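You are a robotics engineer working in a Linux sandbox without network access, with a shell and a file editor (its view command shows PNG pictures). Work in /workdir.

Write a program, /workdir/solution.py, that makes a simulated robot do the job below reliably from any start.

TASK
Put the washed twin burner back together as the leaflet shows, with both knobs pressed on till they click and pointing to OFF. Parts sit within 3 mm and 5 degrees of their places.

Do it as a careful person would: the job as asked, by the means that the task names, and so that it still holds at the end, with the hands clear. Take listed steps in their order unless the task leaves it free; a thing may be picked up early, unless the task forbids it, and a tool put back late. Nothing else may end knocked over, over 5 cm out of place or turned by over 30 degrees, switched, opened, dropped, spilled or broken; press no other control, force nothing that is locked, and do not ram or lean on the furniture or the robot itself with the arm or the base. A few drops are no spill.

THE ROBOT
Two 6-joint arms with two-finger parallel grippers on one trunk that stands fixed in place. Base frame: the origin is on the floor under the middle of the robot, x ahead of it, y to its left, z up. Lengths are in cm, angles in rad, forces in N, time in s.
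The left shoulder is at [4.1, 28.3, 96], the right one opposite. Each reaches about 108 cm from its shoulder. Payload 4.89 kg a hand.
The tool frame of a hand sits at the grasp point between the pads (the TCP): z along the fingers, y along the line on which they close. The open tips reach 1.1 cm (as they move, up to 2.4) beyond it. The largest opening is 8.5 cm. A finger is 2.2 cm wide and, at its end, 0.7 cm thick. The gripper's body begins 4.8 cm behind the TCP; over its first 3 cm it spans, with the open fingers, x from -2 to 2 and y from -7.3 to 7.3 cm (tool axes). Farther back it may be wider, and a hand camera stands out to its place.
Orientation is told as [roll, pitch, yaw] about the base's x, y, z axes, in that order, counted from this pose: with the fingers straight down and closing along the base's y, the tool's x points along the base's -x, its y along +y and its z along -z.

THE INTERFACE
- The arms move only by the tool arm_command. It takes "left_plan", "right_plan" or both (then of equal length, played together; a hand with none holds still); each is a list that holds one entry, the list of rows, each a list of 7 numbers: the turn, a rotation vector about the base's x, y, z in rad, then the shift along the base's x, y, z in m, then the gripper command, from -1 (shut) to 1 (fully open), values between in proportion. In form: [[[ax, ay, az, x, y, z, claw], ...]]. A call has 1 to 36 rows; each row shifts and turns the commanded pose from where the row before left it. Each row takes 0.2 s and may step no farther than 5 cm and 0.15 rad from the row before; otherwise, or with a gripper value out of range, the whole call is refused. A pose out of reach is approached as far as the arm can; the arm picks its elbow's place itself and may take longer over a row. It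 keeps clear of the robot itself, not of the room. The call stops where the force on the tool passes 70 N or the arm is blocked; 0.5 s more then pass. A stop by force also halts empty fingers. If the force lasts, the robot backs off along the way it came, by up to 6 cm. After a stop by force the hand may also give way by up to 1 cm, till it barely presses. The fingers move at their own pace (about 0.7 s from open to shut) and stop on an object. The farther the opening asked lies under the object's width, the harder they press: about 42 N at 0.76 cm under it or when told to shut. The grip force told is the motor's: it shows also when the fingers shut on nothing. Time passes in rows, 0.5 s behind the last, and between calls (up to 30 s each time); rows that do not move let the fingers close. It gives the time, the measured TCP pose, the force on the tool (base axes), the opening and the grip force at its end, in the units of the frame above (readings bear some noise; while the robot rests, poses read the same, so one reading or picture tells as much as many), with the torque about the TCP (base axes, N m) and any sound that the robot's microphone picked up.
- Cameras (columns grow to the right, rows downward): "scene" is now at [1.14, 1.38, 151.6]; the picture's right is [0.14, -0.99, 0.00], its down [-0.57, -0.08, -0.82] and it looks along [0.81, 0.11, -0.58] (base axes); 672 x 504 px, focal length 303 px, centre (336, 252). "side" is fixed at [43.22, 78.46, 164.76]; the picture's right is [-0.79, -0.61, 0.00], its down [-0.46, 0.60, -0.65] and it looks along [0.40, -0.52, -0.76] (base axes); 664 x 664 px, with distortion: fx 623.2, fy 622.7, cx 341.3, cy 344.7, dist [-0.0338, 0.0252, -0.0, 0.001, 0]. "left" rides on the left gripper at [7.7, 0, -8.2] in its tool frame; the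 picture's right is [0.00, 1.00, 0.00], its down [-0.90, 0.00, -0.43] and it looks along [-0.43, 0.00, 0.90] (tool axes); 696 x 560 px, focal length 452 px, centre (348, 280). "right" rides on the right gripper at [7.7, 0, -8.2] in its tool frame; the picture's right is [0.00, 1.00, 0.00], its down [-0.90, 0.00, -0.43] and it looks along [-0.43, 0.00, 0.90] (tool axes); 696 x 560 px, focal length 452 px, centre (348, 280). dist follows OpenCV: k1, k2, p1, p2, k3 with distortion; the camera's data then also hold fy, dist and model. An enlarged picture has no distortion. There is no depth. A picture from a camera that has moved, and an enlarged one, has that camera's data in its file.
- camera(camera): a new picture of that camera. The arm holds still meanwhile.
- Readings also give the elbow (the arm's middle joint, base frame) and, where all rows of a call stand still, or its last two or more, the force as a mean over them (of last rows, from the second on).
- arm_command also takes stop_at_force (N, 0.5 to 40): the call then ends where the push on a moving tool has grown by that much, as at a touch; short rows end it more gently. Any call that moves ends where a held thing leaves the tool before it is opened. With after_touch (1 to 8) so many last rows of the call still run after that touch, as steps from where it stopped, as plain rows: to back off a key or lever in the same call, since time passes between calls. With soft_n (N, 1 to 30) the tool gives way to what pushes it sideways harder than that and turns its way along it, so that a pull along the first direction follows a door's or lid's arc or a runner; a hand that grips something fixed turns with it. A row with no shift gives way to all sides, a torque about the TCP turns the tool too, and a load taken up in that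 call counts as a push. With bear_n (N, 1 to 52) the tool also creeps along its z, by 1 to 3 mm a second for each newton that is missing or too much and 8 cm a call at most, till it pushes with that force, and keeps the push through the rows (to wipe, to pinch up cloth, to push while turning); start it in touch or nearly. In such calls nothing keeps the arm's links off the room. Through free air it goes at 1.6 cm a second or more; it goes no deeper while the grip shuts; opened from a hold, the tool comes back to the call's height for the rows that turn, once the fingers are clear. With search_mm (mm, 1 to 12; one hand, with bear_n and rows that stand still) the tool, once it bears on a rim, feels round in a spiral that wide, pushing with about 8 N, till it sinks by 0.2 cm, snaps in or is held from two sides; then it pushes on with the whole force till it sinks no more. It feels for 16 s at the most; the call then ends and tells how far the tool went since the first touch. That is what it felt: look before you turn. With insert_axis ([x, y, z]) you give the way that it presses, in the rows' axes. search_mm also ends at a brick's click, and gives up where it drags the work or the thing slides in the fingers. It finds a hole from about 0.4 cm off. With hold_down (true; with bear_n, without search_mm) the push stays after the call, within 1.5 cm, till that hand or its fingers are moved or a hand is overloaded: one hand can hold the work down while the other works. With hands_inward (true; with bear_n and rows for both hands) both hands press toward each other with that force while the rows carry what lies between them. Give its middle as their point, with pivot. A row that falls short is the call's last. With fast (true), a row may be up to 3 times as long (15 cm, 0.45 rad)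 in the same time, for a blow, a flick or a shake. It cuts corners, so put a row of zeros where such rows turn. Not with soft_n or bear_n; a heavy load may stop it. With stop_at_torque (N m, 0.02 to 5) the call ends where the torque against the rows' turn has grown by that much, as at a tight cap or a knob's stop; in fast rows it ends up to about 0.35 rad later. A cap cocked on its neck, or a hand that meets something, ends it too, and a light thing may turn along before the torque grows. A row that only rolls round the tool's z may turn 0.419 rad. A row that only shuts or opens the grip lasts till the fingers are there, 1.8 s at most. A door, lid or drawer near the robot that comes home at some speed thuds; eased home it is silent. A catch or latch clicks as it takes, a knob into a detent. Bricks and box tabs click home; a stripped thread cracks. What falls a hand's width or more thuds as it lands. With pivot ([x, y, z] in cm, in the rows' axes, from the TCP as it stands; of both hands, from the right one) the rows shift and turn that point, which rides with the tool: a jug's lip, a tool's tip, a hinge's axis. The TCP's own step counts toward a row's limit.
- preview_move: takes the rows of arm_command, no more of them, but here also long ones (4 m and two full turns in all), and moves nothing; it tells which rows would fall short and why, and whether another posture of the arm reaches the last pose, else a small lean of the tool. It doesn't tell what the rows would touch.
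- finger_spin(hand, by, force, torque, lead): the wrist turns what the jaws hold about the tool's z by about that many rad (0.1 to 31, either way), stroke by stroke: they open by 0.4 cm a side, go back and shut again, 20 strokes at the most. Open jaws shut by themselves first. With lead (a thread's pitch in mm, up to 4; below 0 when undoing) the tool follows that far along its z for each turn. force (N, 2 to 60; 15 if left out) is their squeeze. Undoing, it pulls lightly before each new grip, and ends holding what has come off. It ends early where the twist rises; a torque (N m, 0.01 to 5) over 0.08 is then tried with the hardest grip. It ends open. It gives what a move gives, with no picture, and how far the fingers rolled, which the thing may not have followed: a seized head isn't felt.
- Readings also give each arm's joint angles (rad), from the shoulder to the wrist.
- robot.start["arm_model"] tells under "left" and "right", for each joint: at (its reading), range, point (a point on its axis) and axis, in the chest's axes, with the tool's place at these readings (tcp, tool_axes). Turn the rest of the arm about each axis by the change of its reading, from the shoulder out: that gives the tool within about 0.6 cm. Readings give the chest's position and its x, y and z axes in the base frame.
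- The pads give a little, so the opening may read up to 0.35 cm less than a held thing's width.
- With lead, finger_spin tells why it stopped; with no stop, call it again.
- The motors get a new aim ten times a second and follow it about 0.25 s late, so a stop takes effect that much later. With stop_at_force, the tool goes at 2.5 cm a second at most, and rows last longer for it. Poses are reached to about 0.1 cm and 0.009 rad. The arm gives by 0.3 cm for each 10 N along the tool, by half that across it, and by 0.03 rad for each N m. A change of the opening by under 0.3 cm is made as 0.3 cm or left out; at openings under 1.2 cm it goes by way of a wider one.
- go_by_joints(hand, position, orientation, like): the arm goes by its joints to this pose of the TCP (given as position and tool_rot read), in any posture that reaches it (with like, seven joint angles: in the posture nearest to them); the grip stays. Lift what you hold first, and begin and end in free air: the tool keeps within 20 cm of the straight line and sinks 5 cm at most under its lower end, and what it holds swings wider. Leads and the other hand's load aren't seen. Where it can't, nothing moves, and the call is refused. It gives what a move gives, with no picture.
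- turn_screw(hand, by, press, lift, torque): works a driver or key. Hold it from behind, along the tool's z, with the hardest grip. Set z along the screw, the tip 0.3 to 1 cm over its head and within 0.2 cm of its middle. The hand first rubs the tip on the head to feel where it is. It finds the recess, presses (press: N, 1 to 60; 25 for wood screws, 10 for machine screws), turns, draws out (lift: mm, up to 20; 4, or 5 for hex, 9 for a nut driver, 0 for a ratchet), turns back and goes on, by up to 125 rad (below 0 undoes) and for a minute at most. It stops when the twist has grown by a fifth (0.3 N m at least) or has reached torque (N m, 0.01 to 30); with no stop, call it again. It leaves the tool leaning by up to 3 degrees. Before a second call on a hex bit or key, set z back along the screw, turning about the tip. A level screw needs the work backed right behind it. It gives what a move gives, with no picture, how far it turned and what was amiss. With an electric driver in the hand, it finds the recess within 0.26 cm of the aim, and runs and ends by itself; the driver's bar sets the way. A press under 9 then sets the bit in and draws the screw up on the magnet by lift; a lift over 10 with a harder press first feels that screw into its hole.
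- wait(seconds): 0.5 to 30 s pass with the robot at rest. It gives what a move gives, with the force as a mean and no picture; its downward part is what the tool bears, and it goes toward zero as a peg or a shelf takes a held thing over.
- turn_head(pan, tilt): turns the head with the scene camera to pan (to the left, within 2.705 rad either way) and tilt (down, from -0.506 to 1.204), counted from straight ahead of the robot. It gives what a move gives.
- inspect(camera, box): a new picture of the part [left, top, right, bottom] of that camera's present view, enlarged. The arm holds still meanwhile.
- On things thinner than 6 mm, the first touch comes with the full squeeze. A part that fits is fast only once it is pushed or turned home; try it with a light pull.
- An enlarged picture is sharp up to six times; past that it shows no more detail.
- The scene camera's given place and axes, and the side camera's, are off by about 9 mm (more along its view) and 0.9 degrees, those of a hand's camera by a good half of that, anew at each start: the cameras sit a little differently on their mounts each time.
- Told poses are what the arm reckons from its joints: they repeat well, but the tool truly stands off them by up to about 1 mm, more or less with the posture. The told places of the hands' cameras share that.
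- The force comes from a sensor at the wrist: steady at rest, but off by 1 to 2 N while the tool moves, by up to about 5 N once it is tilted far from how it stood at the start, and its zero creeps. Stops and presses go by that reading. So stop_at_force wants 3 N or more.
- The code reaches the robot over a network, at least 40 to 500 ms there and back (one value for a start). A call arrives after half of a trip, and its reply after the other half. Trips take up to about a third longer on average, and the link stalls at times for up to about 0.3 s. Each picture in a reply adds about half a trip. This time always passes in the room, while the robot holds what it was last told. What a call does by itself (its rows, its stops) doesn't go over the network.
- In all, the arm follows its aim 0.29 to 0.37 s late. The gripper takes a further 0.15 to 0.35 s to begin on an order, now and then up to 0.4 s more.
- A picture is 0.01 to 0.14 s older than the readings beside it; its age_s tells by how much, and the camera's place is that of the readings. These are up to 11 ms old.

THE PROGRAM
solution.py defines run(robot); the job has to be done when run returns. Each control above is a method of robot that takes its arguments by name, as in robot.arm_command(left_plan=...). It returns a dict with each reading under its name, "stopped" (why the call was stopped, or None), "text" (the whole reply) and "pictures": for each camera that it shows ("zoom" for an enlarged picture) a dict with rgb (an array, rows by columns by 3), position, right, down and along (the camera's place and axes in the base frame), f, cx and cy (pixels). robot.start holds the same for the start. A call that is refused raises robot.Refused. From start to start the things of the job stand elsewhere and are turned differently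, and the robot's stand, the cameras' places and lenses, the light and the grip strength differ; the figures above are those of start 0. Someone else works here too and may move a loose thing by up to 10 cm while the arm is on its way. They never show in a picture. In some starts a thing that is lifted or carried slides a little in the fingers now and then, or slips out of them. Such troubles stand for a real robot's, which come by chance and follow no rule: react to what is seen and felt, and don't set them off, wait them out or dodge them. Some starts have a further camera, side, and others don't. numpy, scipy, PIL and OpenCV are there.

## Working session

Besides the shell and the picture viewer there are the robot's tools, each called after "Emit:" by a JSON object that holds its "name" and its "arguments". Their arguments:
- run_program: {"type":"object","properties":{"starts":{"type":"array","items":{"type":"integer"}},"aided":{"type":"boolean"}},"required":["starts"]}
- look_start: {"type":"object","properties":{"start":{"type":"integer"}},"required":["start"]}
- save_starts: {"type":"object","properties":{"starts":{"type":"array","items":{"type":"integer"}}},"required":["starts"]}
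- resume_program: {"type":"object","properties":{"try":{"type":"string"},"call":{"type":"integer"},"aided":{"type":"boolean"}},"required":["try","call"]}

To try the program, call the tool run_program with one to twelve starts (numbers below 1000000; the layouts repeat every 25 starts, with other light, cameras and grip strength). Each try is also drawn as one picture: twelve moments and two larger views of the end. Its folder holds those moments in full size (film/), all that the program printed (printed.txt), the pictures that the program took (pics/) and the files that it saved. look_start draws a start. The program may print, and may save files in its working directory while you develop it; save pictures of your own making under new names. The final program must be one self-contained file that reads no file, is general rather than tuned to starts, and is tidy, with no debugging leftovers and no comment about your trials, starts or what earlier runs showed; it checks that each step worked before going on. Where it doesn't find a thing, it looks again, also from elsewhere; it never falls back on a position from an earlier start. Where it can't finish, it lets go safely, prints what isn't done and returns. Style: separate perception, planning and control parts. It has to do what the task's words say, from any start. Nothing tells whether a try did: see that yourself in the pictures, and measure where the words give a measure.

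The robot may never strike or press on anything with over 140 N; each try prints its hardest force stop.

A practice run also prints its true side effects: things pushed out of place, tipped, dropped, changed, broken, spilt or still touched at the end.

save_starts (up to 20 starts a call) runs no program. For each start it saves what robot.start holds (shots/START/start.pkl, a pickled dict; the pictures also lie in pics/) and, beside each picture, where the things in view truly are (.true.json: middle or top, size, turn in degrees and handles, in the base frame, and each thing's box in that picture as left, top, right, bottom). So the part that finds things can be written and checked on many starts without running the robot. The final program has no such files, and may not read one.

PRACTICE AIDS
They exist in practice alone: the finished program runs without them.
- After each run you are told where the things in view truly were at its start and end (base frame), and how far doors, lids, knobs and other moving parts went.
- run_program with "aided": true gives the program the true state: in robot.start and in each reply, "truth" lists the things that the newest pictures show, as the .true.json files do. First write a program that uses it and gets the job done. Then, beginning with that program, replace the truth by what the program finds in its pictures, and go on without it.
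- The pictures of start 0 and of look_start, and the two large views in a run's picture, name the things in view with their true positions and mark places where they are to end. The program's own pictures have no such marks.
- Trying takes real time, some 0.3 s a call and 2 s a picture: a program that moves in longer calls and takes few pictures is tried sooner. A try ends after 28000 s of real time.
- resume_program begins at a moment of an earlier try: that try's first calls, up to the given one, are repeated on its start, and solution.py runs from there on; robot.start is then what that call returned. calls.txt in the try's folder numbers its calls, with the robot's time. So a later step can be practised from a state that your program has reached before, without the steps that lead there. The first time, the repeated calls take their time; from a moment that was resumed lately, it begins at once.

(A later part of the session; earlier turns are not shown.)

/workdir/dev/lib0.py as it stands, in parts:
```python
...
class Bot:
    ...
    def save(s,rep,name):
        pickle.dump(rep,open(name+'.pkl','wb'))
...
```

```bash
cd /workdir/dev && cat > e027.txt <<'EOF'
1024: twin burner middle [93.2, 19.5, 78.7], turned -91.0 degrees; drip pan middle [96.1, 30.7, 80.8], turned -174.0 degrees; large burner head middle [96.9, 30.6, 82.0], turned -91.0 degrees; large flame ring middle [96.1, 30.6, 83.4], turned -78.0 degrees; large burner cap middle [96.1, 30.5, 84.2], turned 153.0 degrees; round pan stand middle [96.2, 30.6, 83.4], turned 179.0 degrees; drip pan middle [95.7, 8.2, 80.8], turned 102.0 degrees; small burner head middle [96.9, 8.3, 82.0], turned -91.0 degrees; small flame ring middle [95.7, 8.3, 83.4], turned 74.0 degrees; small burner cap middle [95.7, 8.3, 84.2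], turned -3.0 degrees; round pan stand middle [95.7, 8.2, 83.4], turned -1.0 degrees; burner knob middle [84.4, 24.2, 82.7], turned -90.0 degrees; burner knob middle [84.2, 15.2, 82.7], turned -91.0 degrees
1025: twin burner middle [87.9, 7.9, 78.7], turned -86.0 degrees; drip pan middle [89.8, 19.3, 80.8], turned 24.0 degrees; large burner head middle [90.6, 19.4, 82.0], turned -86.0 degrees; large flame ring middle [89.8, 19.3, 83.4], turned -22.0 degrees; large burner cap middle [89.9, 19.3, 84.2], turned -81.0 degrees; round pan stand middle [89.8, 19.5, 83.4], turned -176.0 degrees; drip pan middle [91.4, -3.0, 80.8], turned -178.0 degrees; small burner head middle [92.5, -2.9, 82.0], turned -86.0 degrees; small flame ring middle [91.3, -3.0, 83.4], turned 154.0 degrees; small burner cap middle [91.3, -3.0, 84.2], turned -69.0 degrees; round pan stand middle [91.4, -3.0, 83.4], turned -86.0 degrees; burner knob middle [78.7, 11.8, 82.7], turned -86.0 degrees; burner knob middle [79.3, 2.9, 82.7], turned -86.0 degrees
1026: twin burner middle [91.1, 20.1, 78.7], turned -88.0 degrees; drip pan middle [93.6, 31.3, 80.8], turned -160.0 degrees; large burner head middle [94.3, 31.4, 82.0], turned -89.0 degrees; large flame ring middle [93.5, 31.4, 83.4], turned 150.0 degrees; large burner cap middle [93.5, 31.4, 84.2], turned -75.0 degrees; round pan stand middle [93.5, 31.4, 83.4], turned -88.0 degrees; drip pan middle [94.1, 9.0, 80.8], turned 147.0 degrees; small burner head middle [95.2, 9.0, 82.0], turned -89.0 degrees; small flame ring middle [94.1, 8.9, 83.4], turned -179.0 degrees; small burner cap middle [94.1, 8.9, 84.2], turned -171.0 degrees; round pan stand middle [94.1, 9.0, 83.4], turned -89.0 degrees; burner knob middle [82.1, 24.3, 82.7], turned -88.0 degrees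; burner knob middle [82.3, 15.4, 82.7], turned -87.0 degrees
1027: twin burner middle [91.2, 14.2, 78.7], turned -90.0 degrees; drip pan middle [93.8, 25.4, 80.8], turned -114.0 degrees; large burner head middle [94.7, 25.4, 82.0], turned -90.0 degrees; large flame ring middle [93.9, 25.5, 83.4], turned 156.0 degrees; large burner cap middle [93.8, 25.5, 84.2], turned -125.0 degrees; round pan stand middle [93.9, 25.3, 83.4], turned 90.0 degrees; drip pan middle [94.0, 3.1, 80.8], turned -32.0 degrees; small burner head middle [95.0, 3.0, 82.0], turned -90.0 degrees; small flame ring middle [93.8, 3.1, 83.4], turned 80.0 degrees; small burner cap middle [93.7, 3.0, 84.2], turned 46.0 degrees; round pan stand middle [93.9, 3.0, 83.4], turned 90.0 degrees; burner knob middle [82.3, 18.7, 82.7], turned -89.0 degrees; burner knob middle [82.3, 9.7, 82.7], turned -89.0 degrees
1028: twin burner middle [91.3, 14.0, 78.7], turned -90.0 degrees; drip pan middle [94.0, 25.3, 80.8], turned 173.0 degrees; large burner head middle [94.7, 25.2, 82.0], turned -89.0 degrees; large flame ring middle [94.0, 25.2, 83.4], turned 14.0 degrees; large burner cap middle [94.0, 25.2, 84.2], turned -31.0 degrees; round pan stand middle [94.0, 25.3, 83.4], turned 90.0 degrees; drip pan middle [94.2, 2.7, 80.8], turned -112.0 degrees; small burner head middle [95.2, 2.8, 82.0], turned -90.0 degrees; small flame ring middle [94.0, 2.8, 83.4], turned -39.0 degrees; small burner cap middle [94.0, 2.8, 84.2], turned -92.0 degrees; round pan stand middle [94.1, 2.8, 83.4], turned -90.0 degrees; burner knob middle [82.4, 18.4, 82.7], turned -89.0 degrees; burner knob middle [82.4, 9.5, 82.7], turned -89.0 degrees
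1029: twin burner middle [90.5, 14.9, 78.7], turned -89.0 degrees; drip pan middle [93.0, 26.3, 80.8], turned 20.0 degrees; large burner head middle [93.8, 26.2, 82.0], turned -89.0 degrees; large flame ring middle [93.0, 26.2, 83.4], turned 121.0 degrees; large burner cap middle [93.0, 26.2, 84.2], turned -38.0 degrees; round pan stand middle [93.0, 26.1, 83.4], turned -89.0 degrees; drip pan middle [93.5, 3.8, 80.8], turned -143.0 degrees; small burner head middle [94.6, 3.8, 82.0], turned -89.0 degrees; small flame ring middle [93.4, 3.8, 83.4], turned -104.0 degrees; small burner cap middle [93.4, 3.8, 84.2], turned -164.0 degrees; round pan stand middle [93.4, 3.7, 83.4], turned -88.0 degrees; burner knob middle [81.5, 19.2, 82.7], turned -89.0 degrees; burner knob middle [81.7, 10.3, 82.7], turned -88.0 degrees
1030: twin burner middle [90.6, 14.1, 78.7], turned -91.0 degrees; drip pan middle [93.4, 25.3, 80.8], turned -141.0 degrees; large burner head middle [94.2, 25.2, 82.0], turned -90.0 degrees; large flame ring middle [93.4, 25.2, 83.4], turned 89.0 degrees; large burner cap middle [93.3, 25.2, 84.2], turned -110.0 degrees; round pan stand middle [93.4, 25.2, 83.4], turned 179.0 degrees; drip pan middle [93.3, 2.8, 80.8], turned -172.0 degrees; small burner head middle [94.4, 2.8, 82.0], turned -90.0 degrees; small flame ring middle [93.2, 2.9, 83.4], turned -171.0 degrees; small burner cap middle [93.2, 2.9, 84.2], turned -69.0 degrees; round pan stand middle [93.3, 2.8, 83.4], turned 0.0 degrees; burner knob middle [81.7, 18.6, 82.7], turned -90.0 degrees; burner knob middle [81.7, 9.7, 82.7], turned -90.0 degrees
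1031: twin burner middle [90.9, 18.6, 78.7], turned 95.0 degrees; drip pan middle [87.2, 29.6, 80.8], turned -50.0 degrees; large burner head middle [88.3, 7.2, 82.0], turned 94.0 degrees; large flame ring middle [89.1, 7.2, 83.4], turned 167.0 degrees; large burner cap middle [89.1, 7.2, 84.2], turned 46.0 degrees; round pan stand middle [87.3, 29.7, 83.4], turned -85.0 degrees; drip pan middle [89.1, 7.3, 80.8], turned -49.0 degrees; small burner head middle [86.2, 29.5, 82.0], turned 95.0 degrees; small flame ring middle [87.3, 29.6, 83.4], turned 60.0 degrees; small burner cap middle [87.3, 29.7, 84.2], turned -73.0 degrees; round pan stand middle [89.1, 7.4, 83.4], turned -175.0 degrees; burner knob middle [99.4, 23.8, 82.7], turned 94.0 degrees; burner knob middle [100.1, 14.9, 82.7], turned 95.0 degrees
EOF
python3 chk.py e027.txt; ls /workdir/runs/027_start1027/pics | tail -8; ls /workdir/runs/027_start1027/pics | wc -l; cat /workdir/runs/027_start1027/printed.txt; ls /workdir/view | head -30
```

```text
1024 12 parts; worst offset 0.15 cm (large burner cap), height 0.00, turn 1.1 deg OK
1025 12 parts; worst offset 0.24 cm (round pan stand), height 0.00, turn 0.0 deg OK
1026 12 parts; worst offset 0.12 cm (drip pan), height 0.00, turn 1.5 deg OK
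1027 12 parts; worst offset 0.20 cm (small burner cap), height 0.00, turn 1.0 deg OK
1028 12 parts; worst offset 0.19 cm (drip pan), height 0.00, turn 0.8 deg OK
1029 12 parts; worst offset 0.15 cm (drip pan), height 0.00, turn 0.9 deg OK
1030 12 parts; worst offset 0.12 cm (drip pan), height 0.00, turn 0.5 deg OK
1031 12 parts; worst offset 0.18 cm (round pan stand), height 0.00, turn 0.6 deg OK
353_left.json
353_left.png
355_left.json
355_left.png
357_left.json
357_left.png
359_left.json
359_left.png
202
Looking again: the drip pan is not in the hand as it should be.
Looking again: the small burner cap is not as it was.
Looking again: the small burner cap slipped out of the fingers.
The burner is assembled.
a.png
b.png
c.png
m.png
m0.png
m1.png
m2.png
```

View /workdir/runs/027_start1027/film.png

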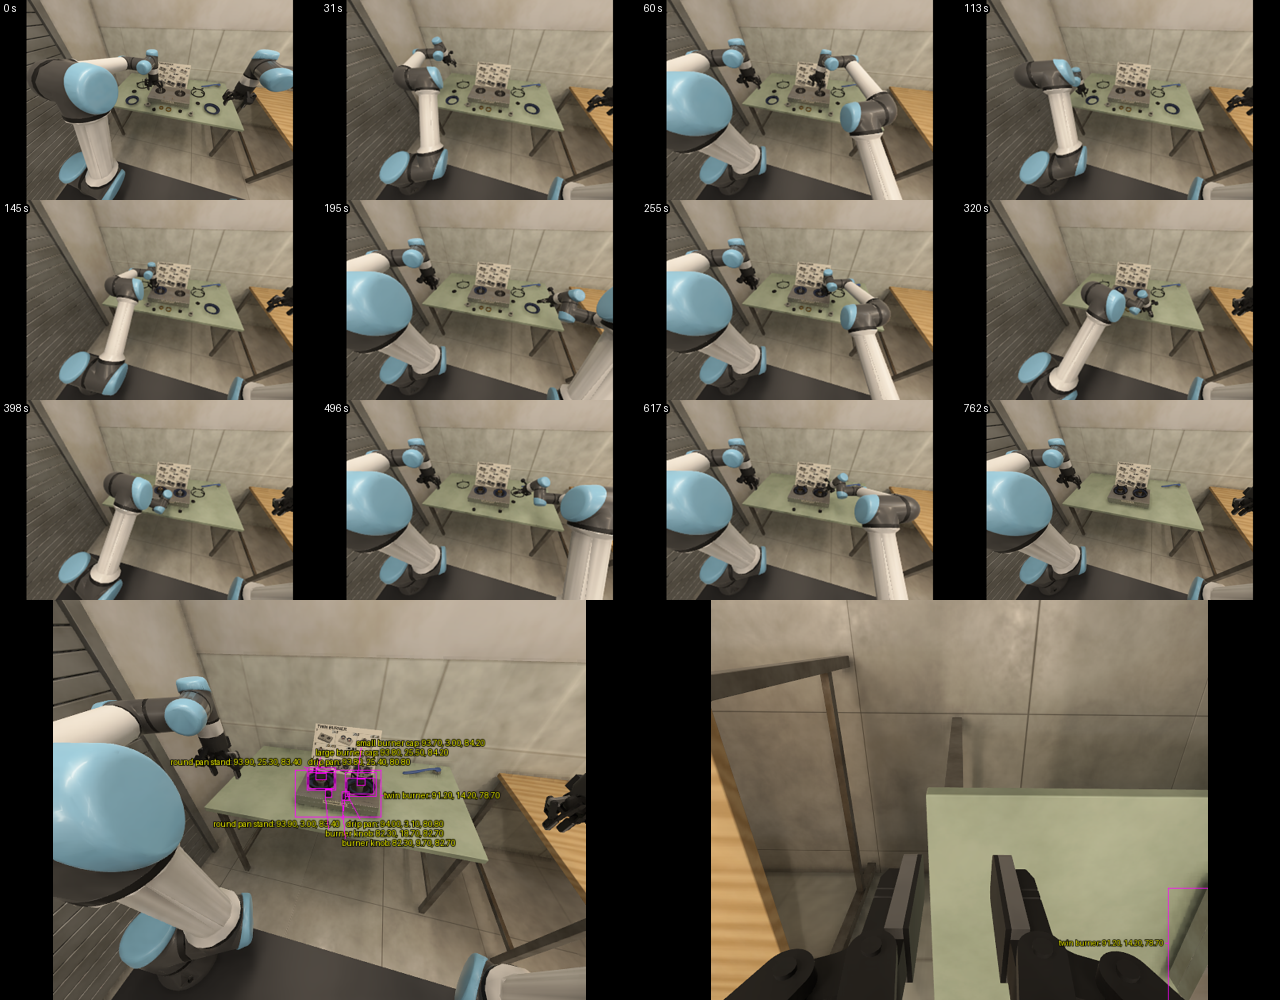

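```bash
cd /workdir/runs && python3 - <<'EOF'
import cv2,glob,numpy as np
ims=[]
for r in ('027_start1027','027_start1031'):
    fs=sorted(glob.glob(r+'/pics/*.png'),key=lambda f:int(f.split('/')[-1].split('_')[0]))
    ims.append(np.hstack([cv2.imread(f) for f in (fs[-4],fs[-1])]))
cv2.imwrite('/tmp/end.png',np.vstack(ims))
EOF
```

```text
(no output)
```

View /tmp/end.png

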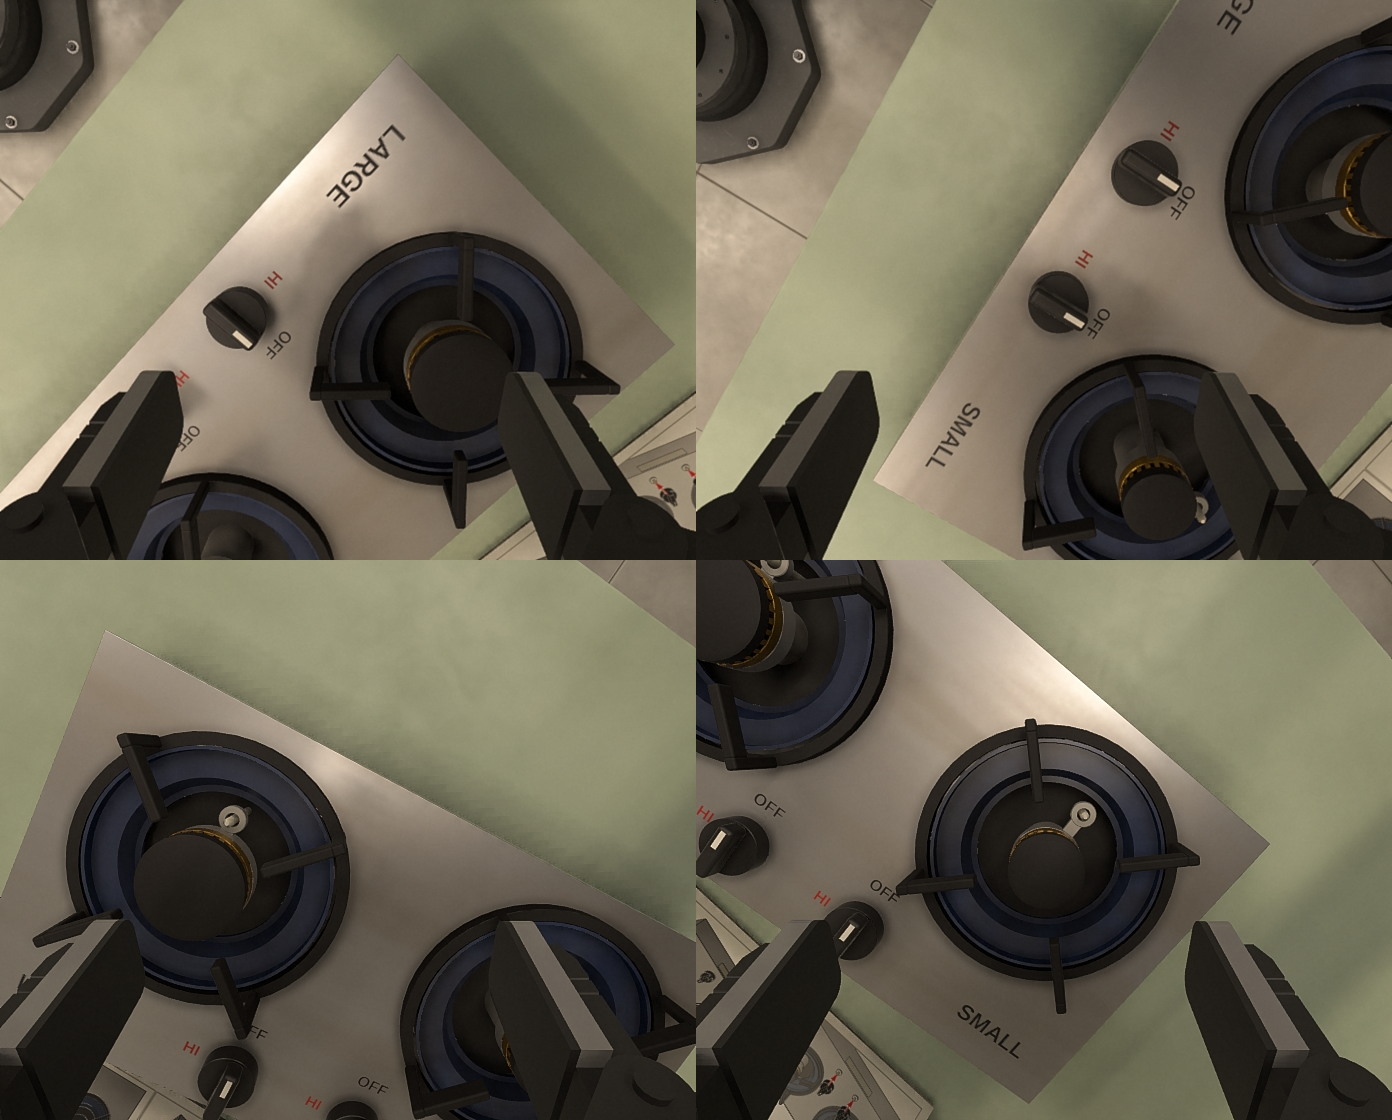

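Emit:
{"name": "run_program", "arguments": {"starts": [1032,1033,1034,1035,1036,1037,1038,1039,1040]}}

```text
start 1032: the program ran to its end; ended at 644 s after 287 calls; force stops 0; side effects: none; picture: runs/028_start1032/film.png
truly, at the start (base frame, cm): twin burner middle [92.5, 13.2, 78.7], turned -89.0 degrees; drip pan middle [84.0, 61.0, 75.0], turned -179.0 degrees; large burner head middle [73.2, 30.6, 75.4], turned 6.0 degrees; large flame ring middle [72.6, 10.5, 74.6], turned -90.0 degrees; large burner cap middle [96.8, 41.8, 74.7], turned -114.0 degrees; round pan stand middle [109.8, 57.8, 76.4], turned 72.0 degrees; drip pan middle [79.0, -29.2, 75.0], turned -111.0 degrees; small burner head middle [74.6, -13.1, 75.4], turned -16.0 degrees; small flame ring middle [67.9, 18.6, 74.6], turned -76.0 degrees; small burner cap middle [84.8, -15.1, 74.7], turned -85.0 degrees; round pan stand middle [105.2, -22.0, 76.4], turned 4.0 degrees; burner knob middle [75.4, 20.9, 75.4], turned 139.0 degrees; burner knob middle [74.9, 3.2, 75.4], turned -90.0 degrees
truly, at the end (base frame, cm): twin burner middle [92.5, 13.2, 78.7], turned -89.0 degrees; drip pan middle [95.1, 24.4, 80.8], turned -176.0 degrees; large burner head middle [95.9, 24.4, 82.0], turned -89.0 degrees; large flame ring middle [95.1, 24.4, 83.4], turned 155.0 degrees; large burner cap middle [95.0, 24.4, 84.2], turned -115.0 degrees; round pan stand middle [95.1, 24.4, 83.4], turned 90.0 degrees; drip pan middle [95.3, 2.0, 80.8], turned 151.0 degrees; small burner head middle [96.4, 2.0, 82.0], turned -90.0 degrees; small flame ring middle [95.3, 2.0, 83.4], turned 71.0 degrees; small burner cap middle [95.3, 2.0, 84.2], turned -154.0 degrees; round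 pan stand middle [95.3, 1.9, 83.4], turned 1.0 degrees; burner knob middle [83.5, 17.5, 82.7], turned -90.0 degrees; burner knob middle [83.6, 8.6, 82.7], turned -89.0 degrees
Looking again: the large flame ring slipped out of the fingers.
The burner is assembled.

start 1033: the program ran to its end; ended at 717 s after 280 calls; force stops 0; side effects: none; picture: runs/028_start1033/film.png
truly, at the start (base frame, cm): twin burner middle [91.3, 8.8, 78.7], turned -95.0 degrees; drip pan middle [67.8, 46.3, 75.0], turned 133.0 degrees; large burner head middle [67.5, 27.2, 75.4], turned 16.0 degrees; large flame ring middle [68.7, 2.0, 74.6], turned -65.0 degrees; large burner cap middle [89.6, 37.3, 74.7], turned -97.0 degrees; round pan stand middle [103.3, 55.8, 76.4], turned -34.0 degrees; drip pan middle [75.8, -35.3, 75.0], turned 2.0 degrees; small burner head middle [70.0, -13.9, 75.4], turned 64.0 degrees; small flame ring middle [66.5, 14.6, 74.6], turned -93.0 degrees; small burner cap middle [81.7, -21.9, 74.7], turned -78.0 degrees; round pan stand middle [98.6, -32.3, 76.4], turned 72.0 degrees; burner knob middle [84.4, 44.8, 75.4], turned 155.0 degrees; burner knob middle [67.0, -22.5, 75.4], turned -153.0 degrees
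truly, at the end (base frame, cm): twin burner middle [91.3, 8.8, 78.7], turned -95.0 degrees; drip pan middle [95.1, 19.6, 80.8], turned 152.0 degrees; large burner head middle [95.9, 19.6, 82.0], turned -95.0 degrees; large flame ring middle [95.1, 19.7, 83.4], turned 118.0 degrees; large burner cap middle [95.1, 19.7, 84.2], turned -61.0 degrees; round pan stand middle [95.1, 19.6, 83.4], turned -96.0 degrees; drip pan middle [93.1, -2.6, 80.8], turned -56.0 degrees; small burner head middle [94.1, -2.8, 82.0], turned -95.0 degrees; small flame ring middle [93.0, -2.6, 83.4], turned 170.0 degrees; small burner cap middle [93.0, -2.6, 84.2], turned -176.0 degrees; round pan stand middle [93.1, -2.6, 83.4], turned 85.0 degrees; burner knob middle [82.9, 14.1, 82.7], turned -95.0 degrees; burner knob middle [82.1, 5.1, 82.7], turned -95.0 degrees
Looking again: the large flame ring has moved.
The burner is assembled.

start 1034: the program ran to its end; ended at 713 s after 280 calls; force stops 0; side effects: none; picture: runs/028_start1034/film.png
truly, at the start (base frame, cm): twin burner middle [86.6, 10.0, 78.7], turned -90.0 degrees; drip pan middle [76.0, 51.5, 75.0], turned -121.0 degrees; large burner head middle [65.6, 32.1, 75.4], turned -107.0 degrees; large flame ring middle [66.2, 6.8, 74.6], turned -75.0 degrees; large burner cap middle [105.1, 35.8, 74.7], turned -111.0 degrees; round pan stand middle [104.9, 52.8, 76.4], turned -26.0 degrees; drip pan middle [69.7, -23.5, 75.0], turned -95.0 degrees; small burner head middle [69.2, -9.4, 75.4], turned -89.0 degrees; small flame ring middle [69.8, 16.1, 74.6], turned -102.0 degrees; small burner cap middle [84.3, -27.5, 74.7], turned 32.0 degrees; round pan stand middle [101.5, -27.2, 76.4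], turned 87.0 degrees; burner knob middle [65.9, 22.9, 75.4], turned 93.0 degrees; burner knob middle [61.4, -5.0, 75.4], turned 146.0 degrees
truly, at the end (base frame, cm): twin burner middle [86.6, 10.0, 78.7], turned -90.0 degrees; drip pan middle [89.3, 21.0, 80.8], turned -146.0 degrees; large burner head middle [90.1, 21.1, 82.0], turned -90.0 degrees; large flame ring middle [89.3, 21.1, 83.4], turned -67.0 degrees; large burner cap middle [89.4, 21.2, 84.2], turned 122.0 degrees; round pan stand middle [89.2, 21.0, 83.4], turned -90.0 degrees; drip pan middle [89.2, -1.3, 80.8], turned -134.0 degrees; small burner head middle [90.4, -1.3, 82.0], turned -90.0 degrees; small flame ring middle [89.3, -1.2, 83.4], turned 170.0 degrees; small burner cap middle [89.3, -1.3, 84.2], turned -25.0 degrees; round pan stand middle [89.2, -1.2, 83.4], turned 90.0 degrees; burner knob middle [77.7, 14.4, 82.7], turned -90.0 degrees; burner knob middle [77.7, 5.5, 82.7], turned -90.0 degrees
Looking again: the small burner head is not where it was.
The burner is assembled.

start 1035: the program ran to its end; ended at 651 s after 284 calls; force stops 0; side effects: none; picture: runs/028_start1035/film.png
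truly, at the start (base frame, cm): twin burner middle [90.6, 18.6, 78.7], turned 85.0 degrees; drip pan middle [75.2, 56.1, 75.0], turned 39.0 degrees; large burner head middle [67.6, 39.8, 75.4], turned 0.0 degrees; large flame ring middle [70.7, 14.6, 74.6], turned -68.0 degrees; large burner cap middle [91.9, 49.0, 74.7], turned -85.0 degrees; round pan stand middle [99.4, 65.6, 76.4], turned -46.0 degrees; drip pan middle [66.3, -17.0, 75.0], turned 160.0 degrees; small burner head middle [68.3, -0.7, 75.4], turned 150.0 degrees; small flame ring middle [71.2, 24.0, 74.6], turned -169.0 degrees; small burner cap middle [90.2, -8.9, 74.7], turned 171.0 degrees; round pan stand middle [87.8, -24.0, 76.4], turned -175.0 degrees; burner knob middle [71.1, 32.1, 75.4], turned 169.0 degrees; burner knob middle [65.5, 6.9, 75.4], turned 4.0 degrees
truly, at the end (base frame, cm): twin burner middle [90.6, 18.6, 78.7], turned 85.0 degrees; drip pan middle [89.0, 30.0, 80.8], turned 14.0 degrees; large burner head middle [86.2, 7.8, 82.0], turned 85.0 degrees; large flame ring middle [87.0, 7.7, 83.4], turned -62.0 degrees; large burner cap middle [87.0, 7.7, 84.2], turned -96.0 degrees; round pan stand middle [89.0, 30.0, 83.4], turned -95.0 degrees; drip pan middle [87.0, 7.7, 80.8], turned -175.0 degrees; small burner head middle [87.8, 30.1, 82.0], turned 85.0 degrees; small flame ring middle [89.0, 30.0, 83.4], turned -5.0 degrees; small burner cap middle [89.0, 30.1, 84.2], turned 40.0 degrees; round pan stand middle [87.0, 7.8, 83.4], turned 175.0 degrees; burner knob middle [99.9, 22.3, 82.7], turned 85.0 degrees; burner knob middle [99.1, 13.3, 82.7], turned 84.0 degrees
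Looking again: the small burner cap has moved.
The burner is assembled.

start 1036: the program ran to its end; ended at 639 s after 274 calls; force stops 0; side effects: none; picture: runs/028_start1036/film.png
truly, at the start (base frame, cm): twin burner middle [92.2, 13.3, 78.7], turned -91.0 degrees; drip pan middle [76.4, 49.9, 75.0], turned -92.0 degrees; large burner head middle [72.1, 34.5, 75.4], turned -175.0 degrees; large flame ring middle [74.3, 8.3, 74.6], turned -88.0 degrees; large burner cap middle [90.6, 41.2, 74.7], turned -98.0 degrees; round pan stand middle [105.8, 59.2, 76.4], turned 125.0 degrees; drip pan middle [76.1, -21.1, 75.0], turned -81.0 degrees; small burner head middle [71.6, -0.8, 75.4], turned -106.0 degrees; small flame ring middle [68.7, 20.0, 74.6], turned -95.0 degrees; small burner cap middle [89.2, -13.1, 74.7], turned -87.0 degrees; round pan stand middle [104.6, -19.3, 76.4], turned -3.0 degrees; burner knob middle [70.4, 26.3, 75.4], turned -98.0 degrees; burner knob middle [74.9, 20.1, 75.4], turned 167.0 degrees
truly, at the end (base frame, cm): twin burner middle [92.2, 13.3, 78.7], turned -91.0 degrees; drip pan middle [95.1, 24.5, 80.8], turned -86.0 degrees; large burner head middle [95.9, 24.5, 82.0], turned -91.0 degrees; large flame ring middle [95.1, 24.6, 83.4], turned 165.0 degrees; large burner cap middle [95.1, 24.6, 84.2], turned -69.0 degrees; round pan stand middle [95.1, 24.5, 83.4], turned 179.0 degrees; drip pan middle [94.8, 2.1, 80.8], turned -53.0 degrees; small burner head middle [96.0, 2.1, 82.0], turned -90.0 degrees; small flame ring middle [94.9, 2.0, 83.4], turned 169.0 degrees; small burner cap middle [94.9, 2.0, 84.2], turned -143.0 degrees; round pan stand middle [94.8, 2.2, 83.4],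 turned -1.0 degrees; burner knob middle [83.4, 17.9, 82.7], turned -90.0 degrees; burner knob middle [83.3, 8.9, 82.7], turned -90.0 degrees
The burner is assembled.

start 1037: the program ran to its end; ended at 786 s after 318 calls; force stops 0; side effects: none; picture: runs/028_start1037/film.png
truly, at the start (base frame, cm): twin burner middle [92.0, 10.8, 78.7], turned 89.0 degrees; drip pan middle [73.2, 57.4, 75.0], turned 34.0 degrees; large burner head middle [72.6, 24.8, 75.4], turned -85.0 degrees; large flame ring middle [71.3, 12.1, 74.6], turned 101.0 degrees; large burner cap middle [83.6, 38.1, 74.7], turned -90.0 degrees; round pan stand middle [100.1, 48.4, 76.4], turned 85.0 degrees; drip pan middle [69.3, -29.4, 75.0], turned -179.0 degrees; small burner head middle [69.4, -6.1, 75.4], turned 149.0 degrees; small flame ring middle [71.8, 4.3, 74.6], turned 93.0 degrees; small burner cap middle [64.1, 10.8, 74.7], turned 92.0 degrees; round pan stand middle [91.7, -27.5, 76.4], turned 109.0 degrees; burner knob middle [64.2, 17.0, 75.4], turned -178.0 degrees; burner knob middle [73.2, -18.0, 75.4], turned 23.0 degrees
truly, at the end (base frame, cm): twin burner middle [92.0, 10.8, 78.7], turned 89.0 degrees; drip pan middle [89.5, 22.0, 80.8], turned 6.0 degrees; large burner head middle [88.4, -0.4, 82.0], turned 89.0 degrees; large flame ring middle [89.1, -0.5, 83.4], turned -35.0 degrees; large burner cap middle [89.1, -0.5, 84.2], turned -38.0 degrees; round pan stand middle [89.4, 21.9, 83.4], turned 179.0 degrees; drip pan middle [89.2, -0.5, 80.8], turned 144.0 degrees; small burner head middle [88.3, 22.0, 82.0], turned 89.0 degrees; small flame ring middle [89.4, 21.9, 83.4], turned -76.0 degrees; small burner cap middle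 [89.4, 21.9, 84.2], turned -127.0 degrees; round pan stand middle [89.2, -0.3, 83.4], turned 89.0 degrees; burner knob middle [101.0, 15.1, 82.7], turned 89.0 degrees; burner knob middle [100.8, 6.2, 82.7], turned 89.0 degrees
Looking again: the large burner head is not where it was.
Looking again: the small burner head does not sit right.
Looking again: the small burner cap does not sit right.
The burner is assembled.

start 1038: the program ran to its end; ended at 792 s after 310 calls; force stops 0; side effects: none; picture: runs/028_start1038/film.png
truly, at the start (base frame, cm): twin burner middle [87.7, 5.7, 78.7], turned -93.0 degrees; drip pan middle [74.6, 48.9, 75.0], turned -144.0 degrees; large burner head middle [67.9, 30.8, 75.4], turned -5.0 degrees; large flame ring middle [65.4, 1.2, 74.6], turned -80.0 degrees; large burner cap middle [91.8, 35.0, 74.7], turned -82.0 degrees; round pan stand middle [98.8, 50.8, 76.4], turned -13.0 degrees; drip pan middle [72.6, -32.4, 75.0], turned -96.0 degrees; small burner head middle [69.3, -18.7, 75.4], turned 173.0 degrees; small flame ring middle [65.8, 9.5, 74.6], turned -75.0 degrees; small burner cap middle [87.6, -22.0, 74.7], turned -5.0 degrees; round pan stand middle [94.3, -37.7, 76.4], turned 114.0 degrees; burner knob middle [69.1, 16.4, 75.4], turned -136.0 degrees; burner knob middle [67.7, -10.1, 75.4], turned -64.0 degrees
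truly, at the end (base frame, cm): twin burner middle [87.7, 5.7, 78.7], turned -93.0 degrees; drip pan middle [91.0, 16.8, 80.8], turned -161.0 degrees; large burner head middle [91.8, 16.7, 82.0], turned -93.0 degrees; large flame ring middle [91.0, 16.8, 83.4], turned 98.0 degrees; large burner cap middle [90.9, 16.8, 84.2], turned -75.0 degrees; round pan stand middle [91.0, 16.8, 83.4], turned 87.0 degrees; drip pan middle [89.9, -5.6, 80.8], turned -113.0 degrees; small burner head middle [91.0, -5.7, 82.0], turned -93.0 degrees; small flame ring middle [89.8, -5.6, 83.4], turned 96.0 degrees; small burner cap middle [89.8, -5.6, 84.2], turned -40.0 degrees; round pan stand middle [89.8, -5.7, 83.4], turned 88.0 degrees; burner knob middle [79.1, 10.6, 82.7], turned -92.0 degrees; burner knob middle [78.6, 1.7, 82.7], turned -92.0 degrees
Looking again: the drip pan slipped out of the fingers.
Looking again: the drip pan slipped out of the fingers.
The burner is assembled.

start 1039: the program ran to its end; ended at 646 s after 278 calls; force stops 0; side effects: none; picture: runs/028_start1039/film.png
truly, at the start (base frame, cm): twin burner middle [90.6, 15.0, 78.7], turned -83.0 degrees; drip pan middle [75.0, 63.4, 75.0], turned 89.0 degrees; large burner head middle [67.6, 32.4, 75.4], turned -147.0 degrees; large flame ring middle [65.6, 10.5, 74.6], turned -92.0 degrees; large burner cap middle [86.0, 47.0, 74.7], turned -96.0 degrees; round pan stand middle [101.0, 52.0, 76.4], turned 174.0 degrees; drip pan middle [74.8, -33.0, 75.0], turned 157.0 degrees; small burner head middle [70.0, -7.9, 75.4], turned 77.0 degrees; small flame ring middle [67.0, 22.2, 74.6], turned -48.0 degrees; small burner cap middle [79.5, -18.2, 74.7], turned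 154.0 degrees; round pan stand middle [102.1, -25.0, 76.4], turned 101.0 degrees; burner knob middle [65.3, 44.3, 75.4], turned 32.0 degrees; burner knob middle [66.0, 1.6, 75.4], turned -55.0 degrees
truly, at the end (base frame, cm): twin burner middle [90.6, 15.0, 78.7], turned -83.0 degrees; drip pan middle [91.7, 26.5, 80.8], turned 56.0 degrees; large burner head middle [92.5, 26.6, 82.0], turned -83.0 degrees; large flame ring middle [91.8, 26.5, 83.4], turned -174.0 degrees; large burner cap middle [91.8, 26.5, 84.2], turned 50.0 degrees; round pan stand middle [91.8, 26.5, 83.4], turned -83.0 degrees; drip pan middle [94.6, 4.3, 80.8], turned -177.0 degrees; small burner head middle [95.8, 4.5, 82.0], turned -82.0 degrees; small flame ring middle [94.7, 4.3, 83.4], turned 122.0 degrees; small burner cap middle [94.7, 4.4, 84.2], turned -167.0 degrees; round pan stand middle [94.6, 4.4, 83.4], turned 97.0 degrees; burner knob middle [81.2, 18.3, 82.7], turned -83.0 degrees; burner knob middle [82.3, 9.4, 82.7], turned -82.0 degrees
The burner is assembled.

start 1040: the program ran to its end; ended at 667 s after 276 calls; force stops 0; side effects: none; picture: runs/028_start1040/film.png
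truly, at the start (base frame, cm): twin burner middle [88.2, 14.5, 78.7], turned -90.0 degrees; drip pan middle [82.2, 56.2, 75.0], turned -85.0 degrees; large burner head middle [66.0, 36.3, 75.4], turned 9.0 degrees; large flame ring middle [66.8, 10.3, 74.6], turned -94.0 degrees; large burner cap middle [92.3, 41.8, 74.7], turned -85.0 degrees; round pan stand middle [109.8, 53.8, 76.4], turned -120.0 degrees; drip pan middle [81.2, -32.0, 75.0], turned -141.0 degrees; small burner head middle [68.1, -3.7, 75.4], turned 102.0 degrees; small flame ring middle [70.5, 18.6, 74.6], turned -5.0 degrees; small burner cap middle [78.8, -12.1, 74.7], turned -78.0 degrees; round pan stand middle [104.9, -18.4, 76.4], turned -86.0 degrees; burner knob middle [71.0, 25.3, 75.4], turned -124.0 degrees; burner knob middle [70.3, 2.6, 75.4], turned -92.0 degrees
truly, at the end (base frame, cm): twin burner middle [88.2, 14.5, 78.7], turned -90.0 degrees; drip pan middle [90.9, 25.7, 80.8], turned -102.0 degrees; large burner head middle [91.7, 25.7, 82.0], turned -90.0 degrees; large flame ring middle [91.0, 25.7, 83.4], turned 94.0 degrees; large burner cap middle [91.1, 25.8, 84.2], turned -84.0 degrees; round pan stand middle [91.0, 25.7, 83.4], turned -180.0 degrees; drip pan middle [90.9, 3.3, 80.8], turned 168.0 degrees; small burner head middle [92.1, 3.4, 82.0], turned -90.0 degrees; small flame ring middle [91.0, 3.3, 83.4], turned -112.0 degrees; small burner cap middle [91.0, 3.3, 84.2], turned -151.0 degrees; round pan stand middle [90.9, 3.3, 83.4], turned -90.0 degrees; burner knob middle [79.3, 19.0, 82.7], turned -89.0 degrees; burner knob middle [79.3, 10.1, 82.7], turned -90.0 degrees
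Looking again: the drip pan has moved.
The burner is assembled.
```

```bash
cd /workdir/dev && cat > e028.txt <<'EOF'
1032: twin burner middle [92.5, 13.2, 78.7], turned -89.0 degrees; drip pan middle [95.1, 24.4, 80.8], turned -176.0 degrees; large burner head middle [95.9, 24.4, 82.0], turned -89.0 degrees; large flame ring middle [95.1, 24.4, 83.4], turned 155.0 degrees; large burner cap middle [95.0, 24.4, 84.2], turned -115.0 degrees; round pan stand middle [95.1, 24.4, 83.4], turned 90.0 degrees; drip pan middle [95.3, 2.0, 80.8], turned 151.0 degrees; small burner head middle [96.4, 2.0, 82.0], turned -90.0 degrees; small flame ring middle [95.3, 2.0, 83.4], turned 71.0 degrees; small burner cap middle [95.3, 2.0, 84.2], turned -154.0 degrees; round pan stand middle [95.3, 1.9, 83.4], turned 1.0 degrees; burner knob middle [83.5, 17.5, 82.7], turned -90.0 degrees; burner knob middle [83.6, 8.6, 82.7], turned -89.0 degrees
1033: twin burner middle [91.3, 8.8, 78.7], turned -95.0 degrees; drip pan middle [95.1, 19.6, 80.8], turned 152.0 degrees; large burner head middle [95.9, 19.6, 82.0], turned -95.0 degrees; large flame ring middle [95.1, 19.7, 83.4], turned 118.0 degrees; large burner cap middle [95.1, 19.7, 84.2], turned -61.0 degrees; round pan stand middle [95.1, 19.6, 83.4], turned -96.0 degrees; drip pan middle [93.1, -2.6, 80.8], turned -56.0 degrees; small burner head middle [94.1, -2.8, 82.0], turned -95.0 degrees; small flame ring middle [93.0, -2.6, 83.4], turned 170.0 degrees; small burner cap middle [93.0, -2.6, 84.2], turned -176.0 degrees; round pan stand middle [93.1, -2.6, 83.4], turned 85.0 degrees; burner knob middle [82.9, 14.1, 82.7], turned -95.0 degrees; burner knob middle [82.1, 5.1, 82.7], turned -95.0 degrees
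1034: twin burner middle [86.6, 10.0, 78.7], turned -90.0 degrees; drip pan middle [89.3, 21.0, 80.8], turned -146.0 degrees; large burner head middle [90.1, 21.1, 82.0], turned -90.0 degrees; large flame ring middle [89.3, 21.1, 83.4], turned -67.0 degrees; large burner cap middle [89.4, 21.2, 84.2], turned 122.0 degrees; round pan stand middle [89.2, 21.0, 83.4], turned -90.0 degrees; drip pan middle [89.2, -1.3, 80.8], turned -134.0 degrees; small burner head middle [90.4, -1.3, 82.0], turned -90.0 degrees; small flame ring middle [89.3, -1.2, 83.4], turned 170.0 degrees; small burner cap middle [89.3, -1.3, 84.2], turned -25.0 degrees; round pan stand middle [89.2, -1.2, 83.4], turned 90.0 degrees; burner knob middle [77.7, 14.4, 82.7], turned -90.0 degrees; burner knob middle [77.7, 5.5, 82.7], turned -90.0 degrees
1035: twin burner middle [90.6, 18.6, 78.7], turned 85.0 degrees; drip pan middle [89.0, 30.0, 80.8], turned 14.0 degrees; large burner head middle [86.2, 7.8, 82.0], turned 85.0 degrees; large flame ring middle [87.0, 7.7, 83.4], turned -62.0 degrees; large burner cap middle [87.0, 7.7, 84.2], turned -96.0 degrees; round pan stand middle [89.0, 30.0, 83.4], turned -95.0 degrees; drip pan middle [87.0, 7.7, 80.8], turned -175.0 degrees; small burner head middle [87.8, 30.1, 82.0], turned 85.0 degrees; small flame ring middle [89.0, 30.0, 83.4], turned -5.0 degrees; small burner cap middle [89.0, 30.1, 84.2], turned 40.0 degrees; round pan stand middle [87.0, 7.8, 83.4], turned 175.0 degrees; burner knob middle [99.9, 22.3, 82.7], turned 85.0 degrees; burner knob middle [99.1, 13.3, 82.7], turned 84.0 degrees
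1036: twin burner middle [92.2, 13.3, 78.7], turned -91.0 degrees; drip pan middle [95.1, 24.5, 80.8], turned -86.0 degrees; large burner head middle [95.9, 24.5, 82.0], turned -91.0 degrees; large flame ring middle [95.1, 24.6, 83.4], turned 165.0 degrees; large burner cap middle [95.1, 24.6, 84.2], turned -69.0 degrees; round pan stand middle [95.1, 24.5, 83.4], turned 179.0 degrees; drip pan middle [94.8, 2.1, 80.8], turned -53.0 degrees; small burner head middle [96.0, 2.1, 82.0], turned -90.0 degrees; small flame ring middle [94.9, 2.0, 83.4], turned 169.0 degrees; small burner cap middle [94.9, 2.0, 84.2], turned -143.0 degrees; round pan stand middle [94.8, 2.2, 83.4], turned -1.0 degrees; burner knob middle [83.4, 17.9, 82.7], turned -90.0 degrees; burner knob middle [83.3, 8.9, 82.7], turned -90.0 degrees
1037: twin burner middle [92.0, 10.8, 78.7], turned 89.0 degrees; drip pan middle [89.5, 22.0, 80.8], turned 6.0 degrees; large burner head middle [88.4, -0.4, 82.0], turned 89.0 degrees; large flame ring middle [89.1, -0.5, 83.4], turned -35.0 degrees; large burner cap middle [89.1, -0.5, 84.2], turned -38.0 degrees; round pan stand middle [89.4, 21.9, 83.4], turned 179.0 degrees; drip pan middle [89.2, -0.5, 80.8], turned 144.0 degrees; small burner head middle [88.3, 22.0, 82.0], turned 89.0 degrees; small flame ring middle [89.4, 21.9, 83.4], turned -76.0 degrees; small burner cap middle [89.4, 21.9, 84.2], turned -127.0 degrees; round pan stand middle [89.2, -0.3, 83.4], turned 89.0 degrees; burner knob middle [101.0, 15.1, 82.7], turned 89.0 degrees; burner knob middle [100.8, 6.2, 82.7], turned 89.0 degrees
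1038: twin burner middle [87.7, 5.7, 78.7], turned -93.0 degrees; drip pan middle [91.0, 16.8, 80.8], turned -161.0 degrees; large burner head middle [91.8, 16.7, 82.0], turned -93.0 degrees; large flame ring middle [91.0, 16.8, 83.4], turned 98.0 degrees; large burner cap middle [90.9, 16.8, 84.2], turned -75.0 degrees; round pan stand middle [91.0, 16.8, 83.4], turned 87.0 degrees; drip pan middle [89.9, -5.6, 80.8], turned -113.0 degrees; small burner head middle [91.0, -5.7, 82.0], turned -93.0 degrees; small flame ring middle [89.8, -5.6, 83.4], turned 96.0 degrees; small burner cap middle [89.8, -5.6, 84.2], turned -40.0 degrees; round pan stand middle [89.8, -5.7, 83.4], turned 88.0 degrees; burner knob middle [79.1, 10.6, 82.7], turned -92.0 degrees; burner knob middle [78.6, 1.7, 82.7], turned -92.0 degrees
1039: twin burner middle [90.6, 15.0, 78.7], turned -83.0 degrees; drip pan middle [91.7, 26.5, 80.8], turned 56.0 degrees; large burner head middle [92.5, 26.6, 82.0], turned -83.0 degrees; large flame ring middle [91.8, 26.5, 83.4], turned -174.0 degrees; large burner cap middle [91.8, 26.5, 84.2], turned 50.0 degrees; round pan stand middle [91.8, 26.5, 83.4], turned -83.0 degrees; drip pan middle [94.6, 4.3, 80.8], turned -177.0 degrees; small burner head middle [95.8, 4.5, 82.0], turned -82.0 degrees; small flame ring middle [94.7, 4.3, 83.4], turned 122.0 degrees; small burner cap middle [94.7, 4.4, 84.2], turned -167.0 degrees; round pan stand middle [94.6, 4.4, 83.4], turned 97.0 degrees; burner knob middle [81.2, 18.3, 82.7], turned -83.0 degrees; burner knob middle [82.3, 9.4, 82.7], turned -82.0 degrees
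1040: twin burner middle [88.2, 14.5, 78.7], turned -90.0 degrees; drip pan middle [90.9, 25.7, 80.8], turned -102.0 degrees; large burner head middle [91.7, 25.7, 82.0], turned -90.0 degrees; large flame ring middle [91.0, 25.7, 83.4], turned 94.0 degrees; large burner cap middle [91.1, 25.8, 84.2], turned -84.0 degrees; round pan stand middle [91.0, 25.7, 83.4], turned -180.0 degrees; drip pan middle [90.9, 3.3, 80.8], turned 168.0 degrees; small burner head middle [92.1, 3.4, 82.0], turned -90.0 degrees; small flame ring middle [91.0, 3.3, 83.4], turned -112.0 degrees; small burner cap middle [91.0, 3.3, 84.2], turned -151.0 degrees; round pan stand middle [90.9, 3.3, 83.4], turned -90.0 degrees; burner knob middle [79.3, 19.0, 82.7], turned -89.0 degrees; burner knob middle [79.3, 10.1, 82.7], turned -90.0 degrees
EOF
python3 chk.py e028.txt; cd /workdir/runs; cat 02[678]_start10*/printed.txt | sed -E 's/the (large |small )?(burner head|burner cap|flame ring|drip pan|pan stand|knob)/PART/' | sort | uniq -c | sort -rn; grep -l slipped 02[678]_start10*/printed.txt | wc -l; md5sum /workdir/solution.py 026_start1016/solution.py 028_start1040/solution.py; ls 028_start1037/pics/*.png | sed 's/.*\///' | sort -n | tr '\n' ' '; cat /workdir/dev/mont.py
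```

```text
1032 12 parts; worst offset 0.14 cm (burner knob), height 0.00, turn 0.5 deg OK
1033 12 parts; worst offset 0.15 cm (drip pan), height 0.00, turn 0.7 deg OK
1034 12 parts; worst offset 0.24 cm (round pan stand), height 0.00, turn 0.2 deg OK
1035 12 parts; worst offset 0.14 cm (round pan stand), height 0.00, turn 0.9 deg OK
1036 12 parts; worst offset 0.15 cm (large flame ring), height 0.00, turn 0.6 deg OK
1037 12 parts; worst offset 0.15 cm (large flame ring), height 0.00, turn 0.4 deg OK
1038 12 parts; worst offset 0.08 cm (round pan stand), height 0.00, turn 0.9 deg OK
1039 12 parts; worst offset 0.21 cm (round pan stand), height 0.00, turn 0.5 deg OK
1040 12 parts; worst offset 0.21 cm (large burner cap), height 0.00, turn 1.1 deg OK
     25 The burner is assembled.
      9 Looking again: PART slipped out of the fingers.
      8 Looking again: PART has moved.
      4 Looking again: PART is not where it was.
      2 Looking again: PART does not sit right.
      1 Looking again: the fingers met something over PART.
      1 Looking again: PART is not in the hand as it should be.
      1 Looking again: PART is not as it was.
7
bc6c669a75b10468acf972ea1e4adacd  /workdir/solution.py
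bc6c669a75b10468acf972ea1e4adacd  026_start1016/solution.py
bc6c669a75b10468acf972ea1e4adacd  028_start1040/solution.py
000_left.png 000_right.png 000_scene.png 000_side.png 003_left.png 006_left.png 008_left.png 011_left.png 013_left.png 016_left.png 018_left.png 021_left.png 024_left.png 028_right.png 030_right.png 033_right.png 035_right.png 038_right.png 040_right.png 043_right.png 046_right.png 049_right.png 053_right.png 057_right.png 059_right.png 069_right.png 073_left.png 076_left.png 080_left.png 083_left.png 093_left.png 095_left.png 100_left.png 102_left.png 105_left.png 108_left.png 111_left.png 116_left.png 118_left.png 128_left.png 130_left.png 134_left.png 137_left.png 139_left.png 149_left.png 154_left.png 156_left.png 158_left.png 161_left.png 164_left.png 167_left.png 169_left.png 177_left.png 180_left.png 183_left.png 188_left.png 190_left.png 199_left.png 201_left.png 204_left.png 209_left.png 211_left.png 216_left.png 218_left.png 221_left.png 225_left.png 227_left.png 232_left.png 234_left.png 238_left.png 241_left.png 243_left.png 248_left.png 253_left.png 255_left.png 257_left.png 259_left.png 262_left.png 264_left.png 267_right.png 271_right.png 274_right.png 276_right.png 282_right.png 286_left.png 289_left.png 293_left.png 295_left.png 302_left.png 305_left.png 308_left.png 313_left.png 315_left.png 325_left.png 327_left.png 330_left.png 335_left.png 337_left.png 346_left.png 348_left.png 350_left.png 352_left.png 355_left.png 357_left.png 359_left.png """mont.py RUN call,call,...  : montage of the pictures taken at these camera calls (or 'list')"""
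import glob,sys
from PIL import Image, ImageDraw
r='/workdir/runs/'+sys.argv[1]
calls=[l.split() for l in open(r+'/calls.txt') if 'camera' in l]
pics=sorted(p for p in glob.glob(r+'/pics/*.png') if not '/000_' in p)
m={int(c[0]):p for c,p in zip(calls,pics)}
if sys.argv[2]=='list':
    print(' '.join(f'{c[0]}@{float(c[1]):.0f}{m[int(c[0])].split("_")[-1][0]}' for c in calls)); sys.exit()
sel=[int(x) for x in sys.argv[2].split(',')]
W=Image.new('RGB',(3*522,(len(sel)+2)//3*420))
for i,c in enumerate(sel):
    im=Image.open(m[c]).convert('RGB').resize((522,420)); ImageDraw.Draw(im).text((5,5),f'{c} {m[c][-13:]}',fill=(255,255,0)); W.paste(im,((i%3)*522,(i//3)*420))
W.save('/tmp/m.png')
```

```bash
cd /workdir/runs/028_start1037/pics && python3 - <<'EOF'
from PIL import Image, ImageDraw
sel=[139,149,154,158,161,243,248,253,257,259,262,264]
W=Image.new('RGB',(4*464,3*373))
for i,c in enumerate(sel):
    im=Image.open(f'{c}_left.png').convert('RGB').resize((464,373)); ImageDraw.Draw(im).text((5,5),str(c),fill=(255,255,0)); W.paste(im,((i%4)*464,(i//4)*373))
W.save('/tmp/m.png')
EOF
```

```text
(no output)
```

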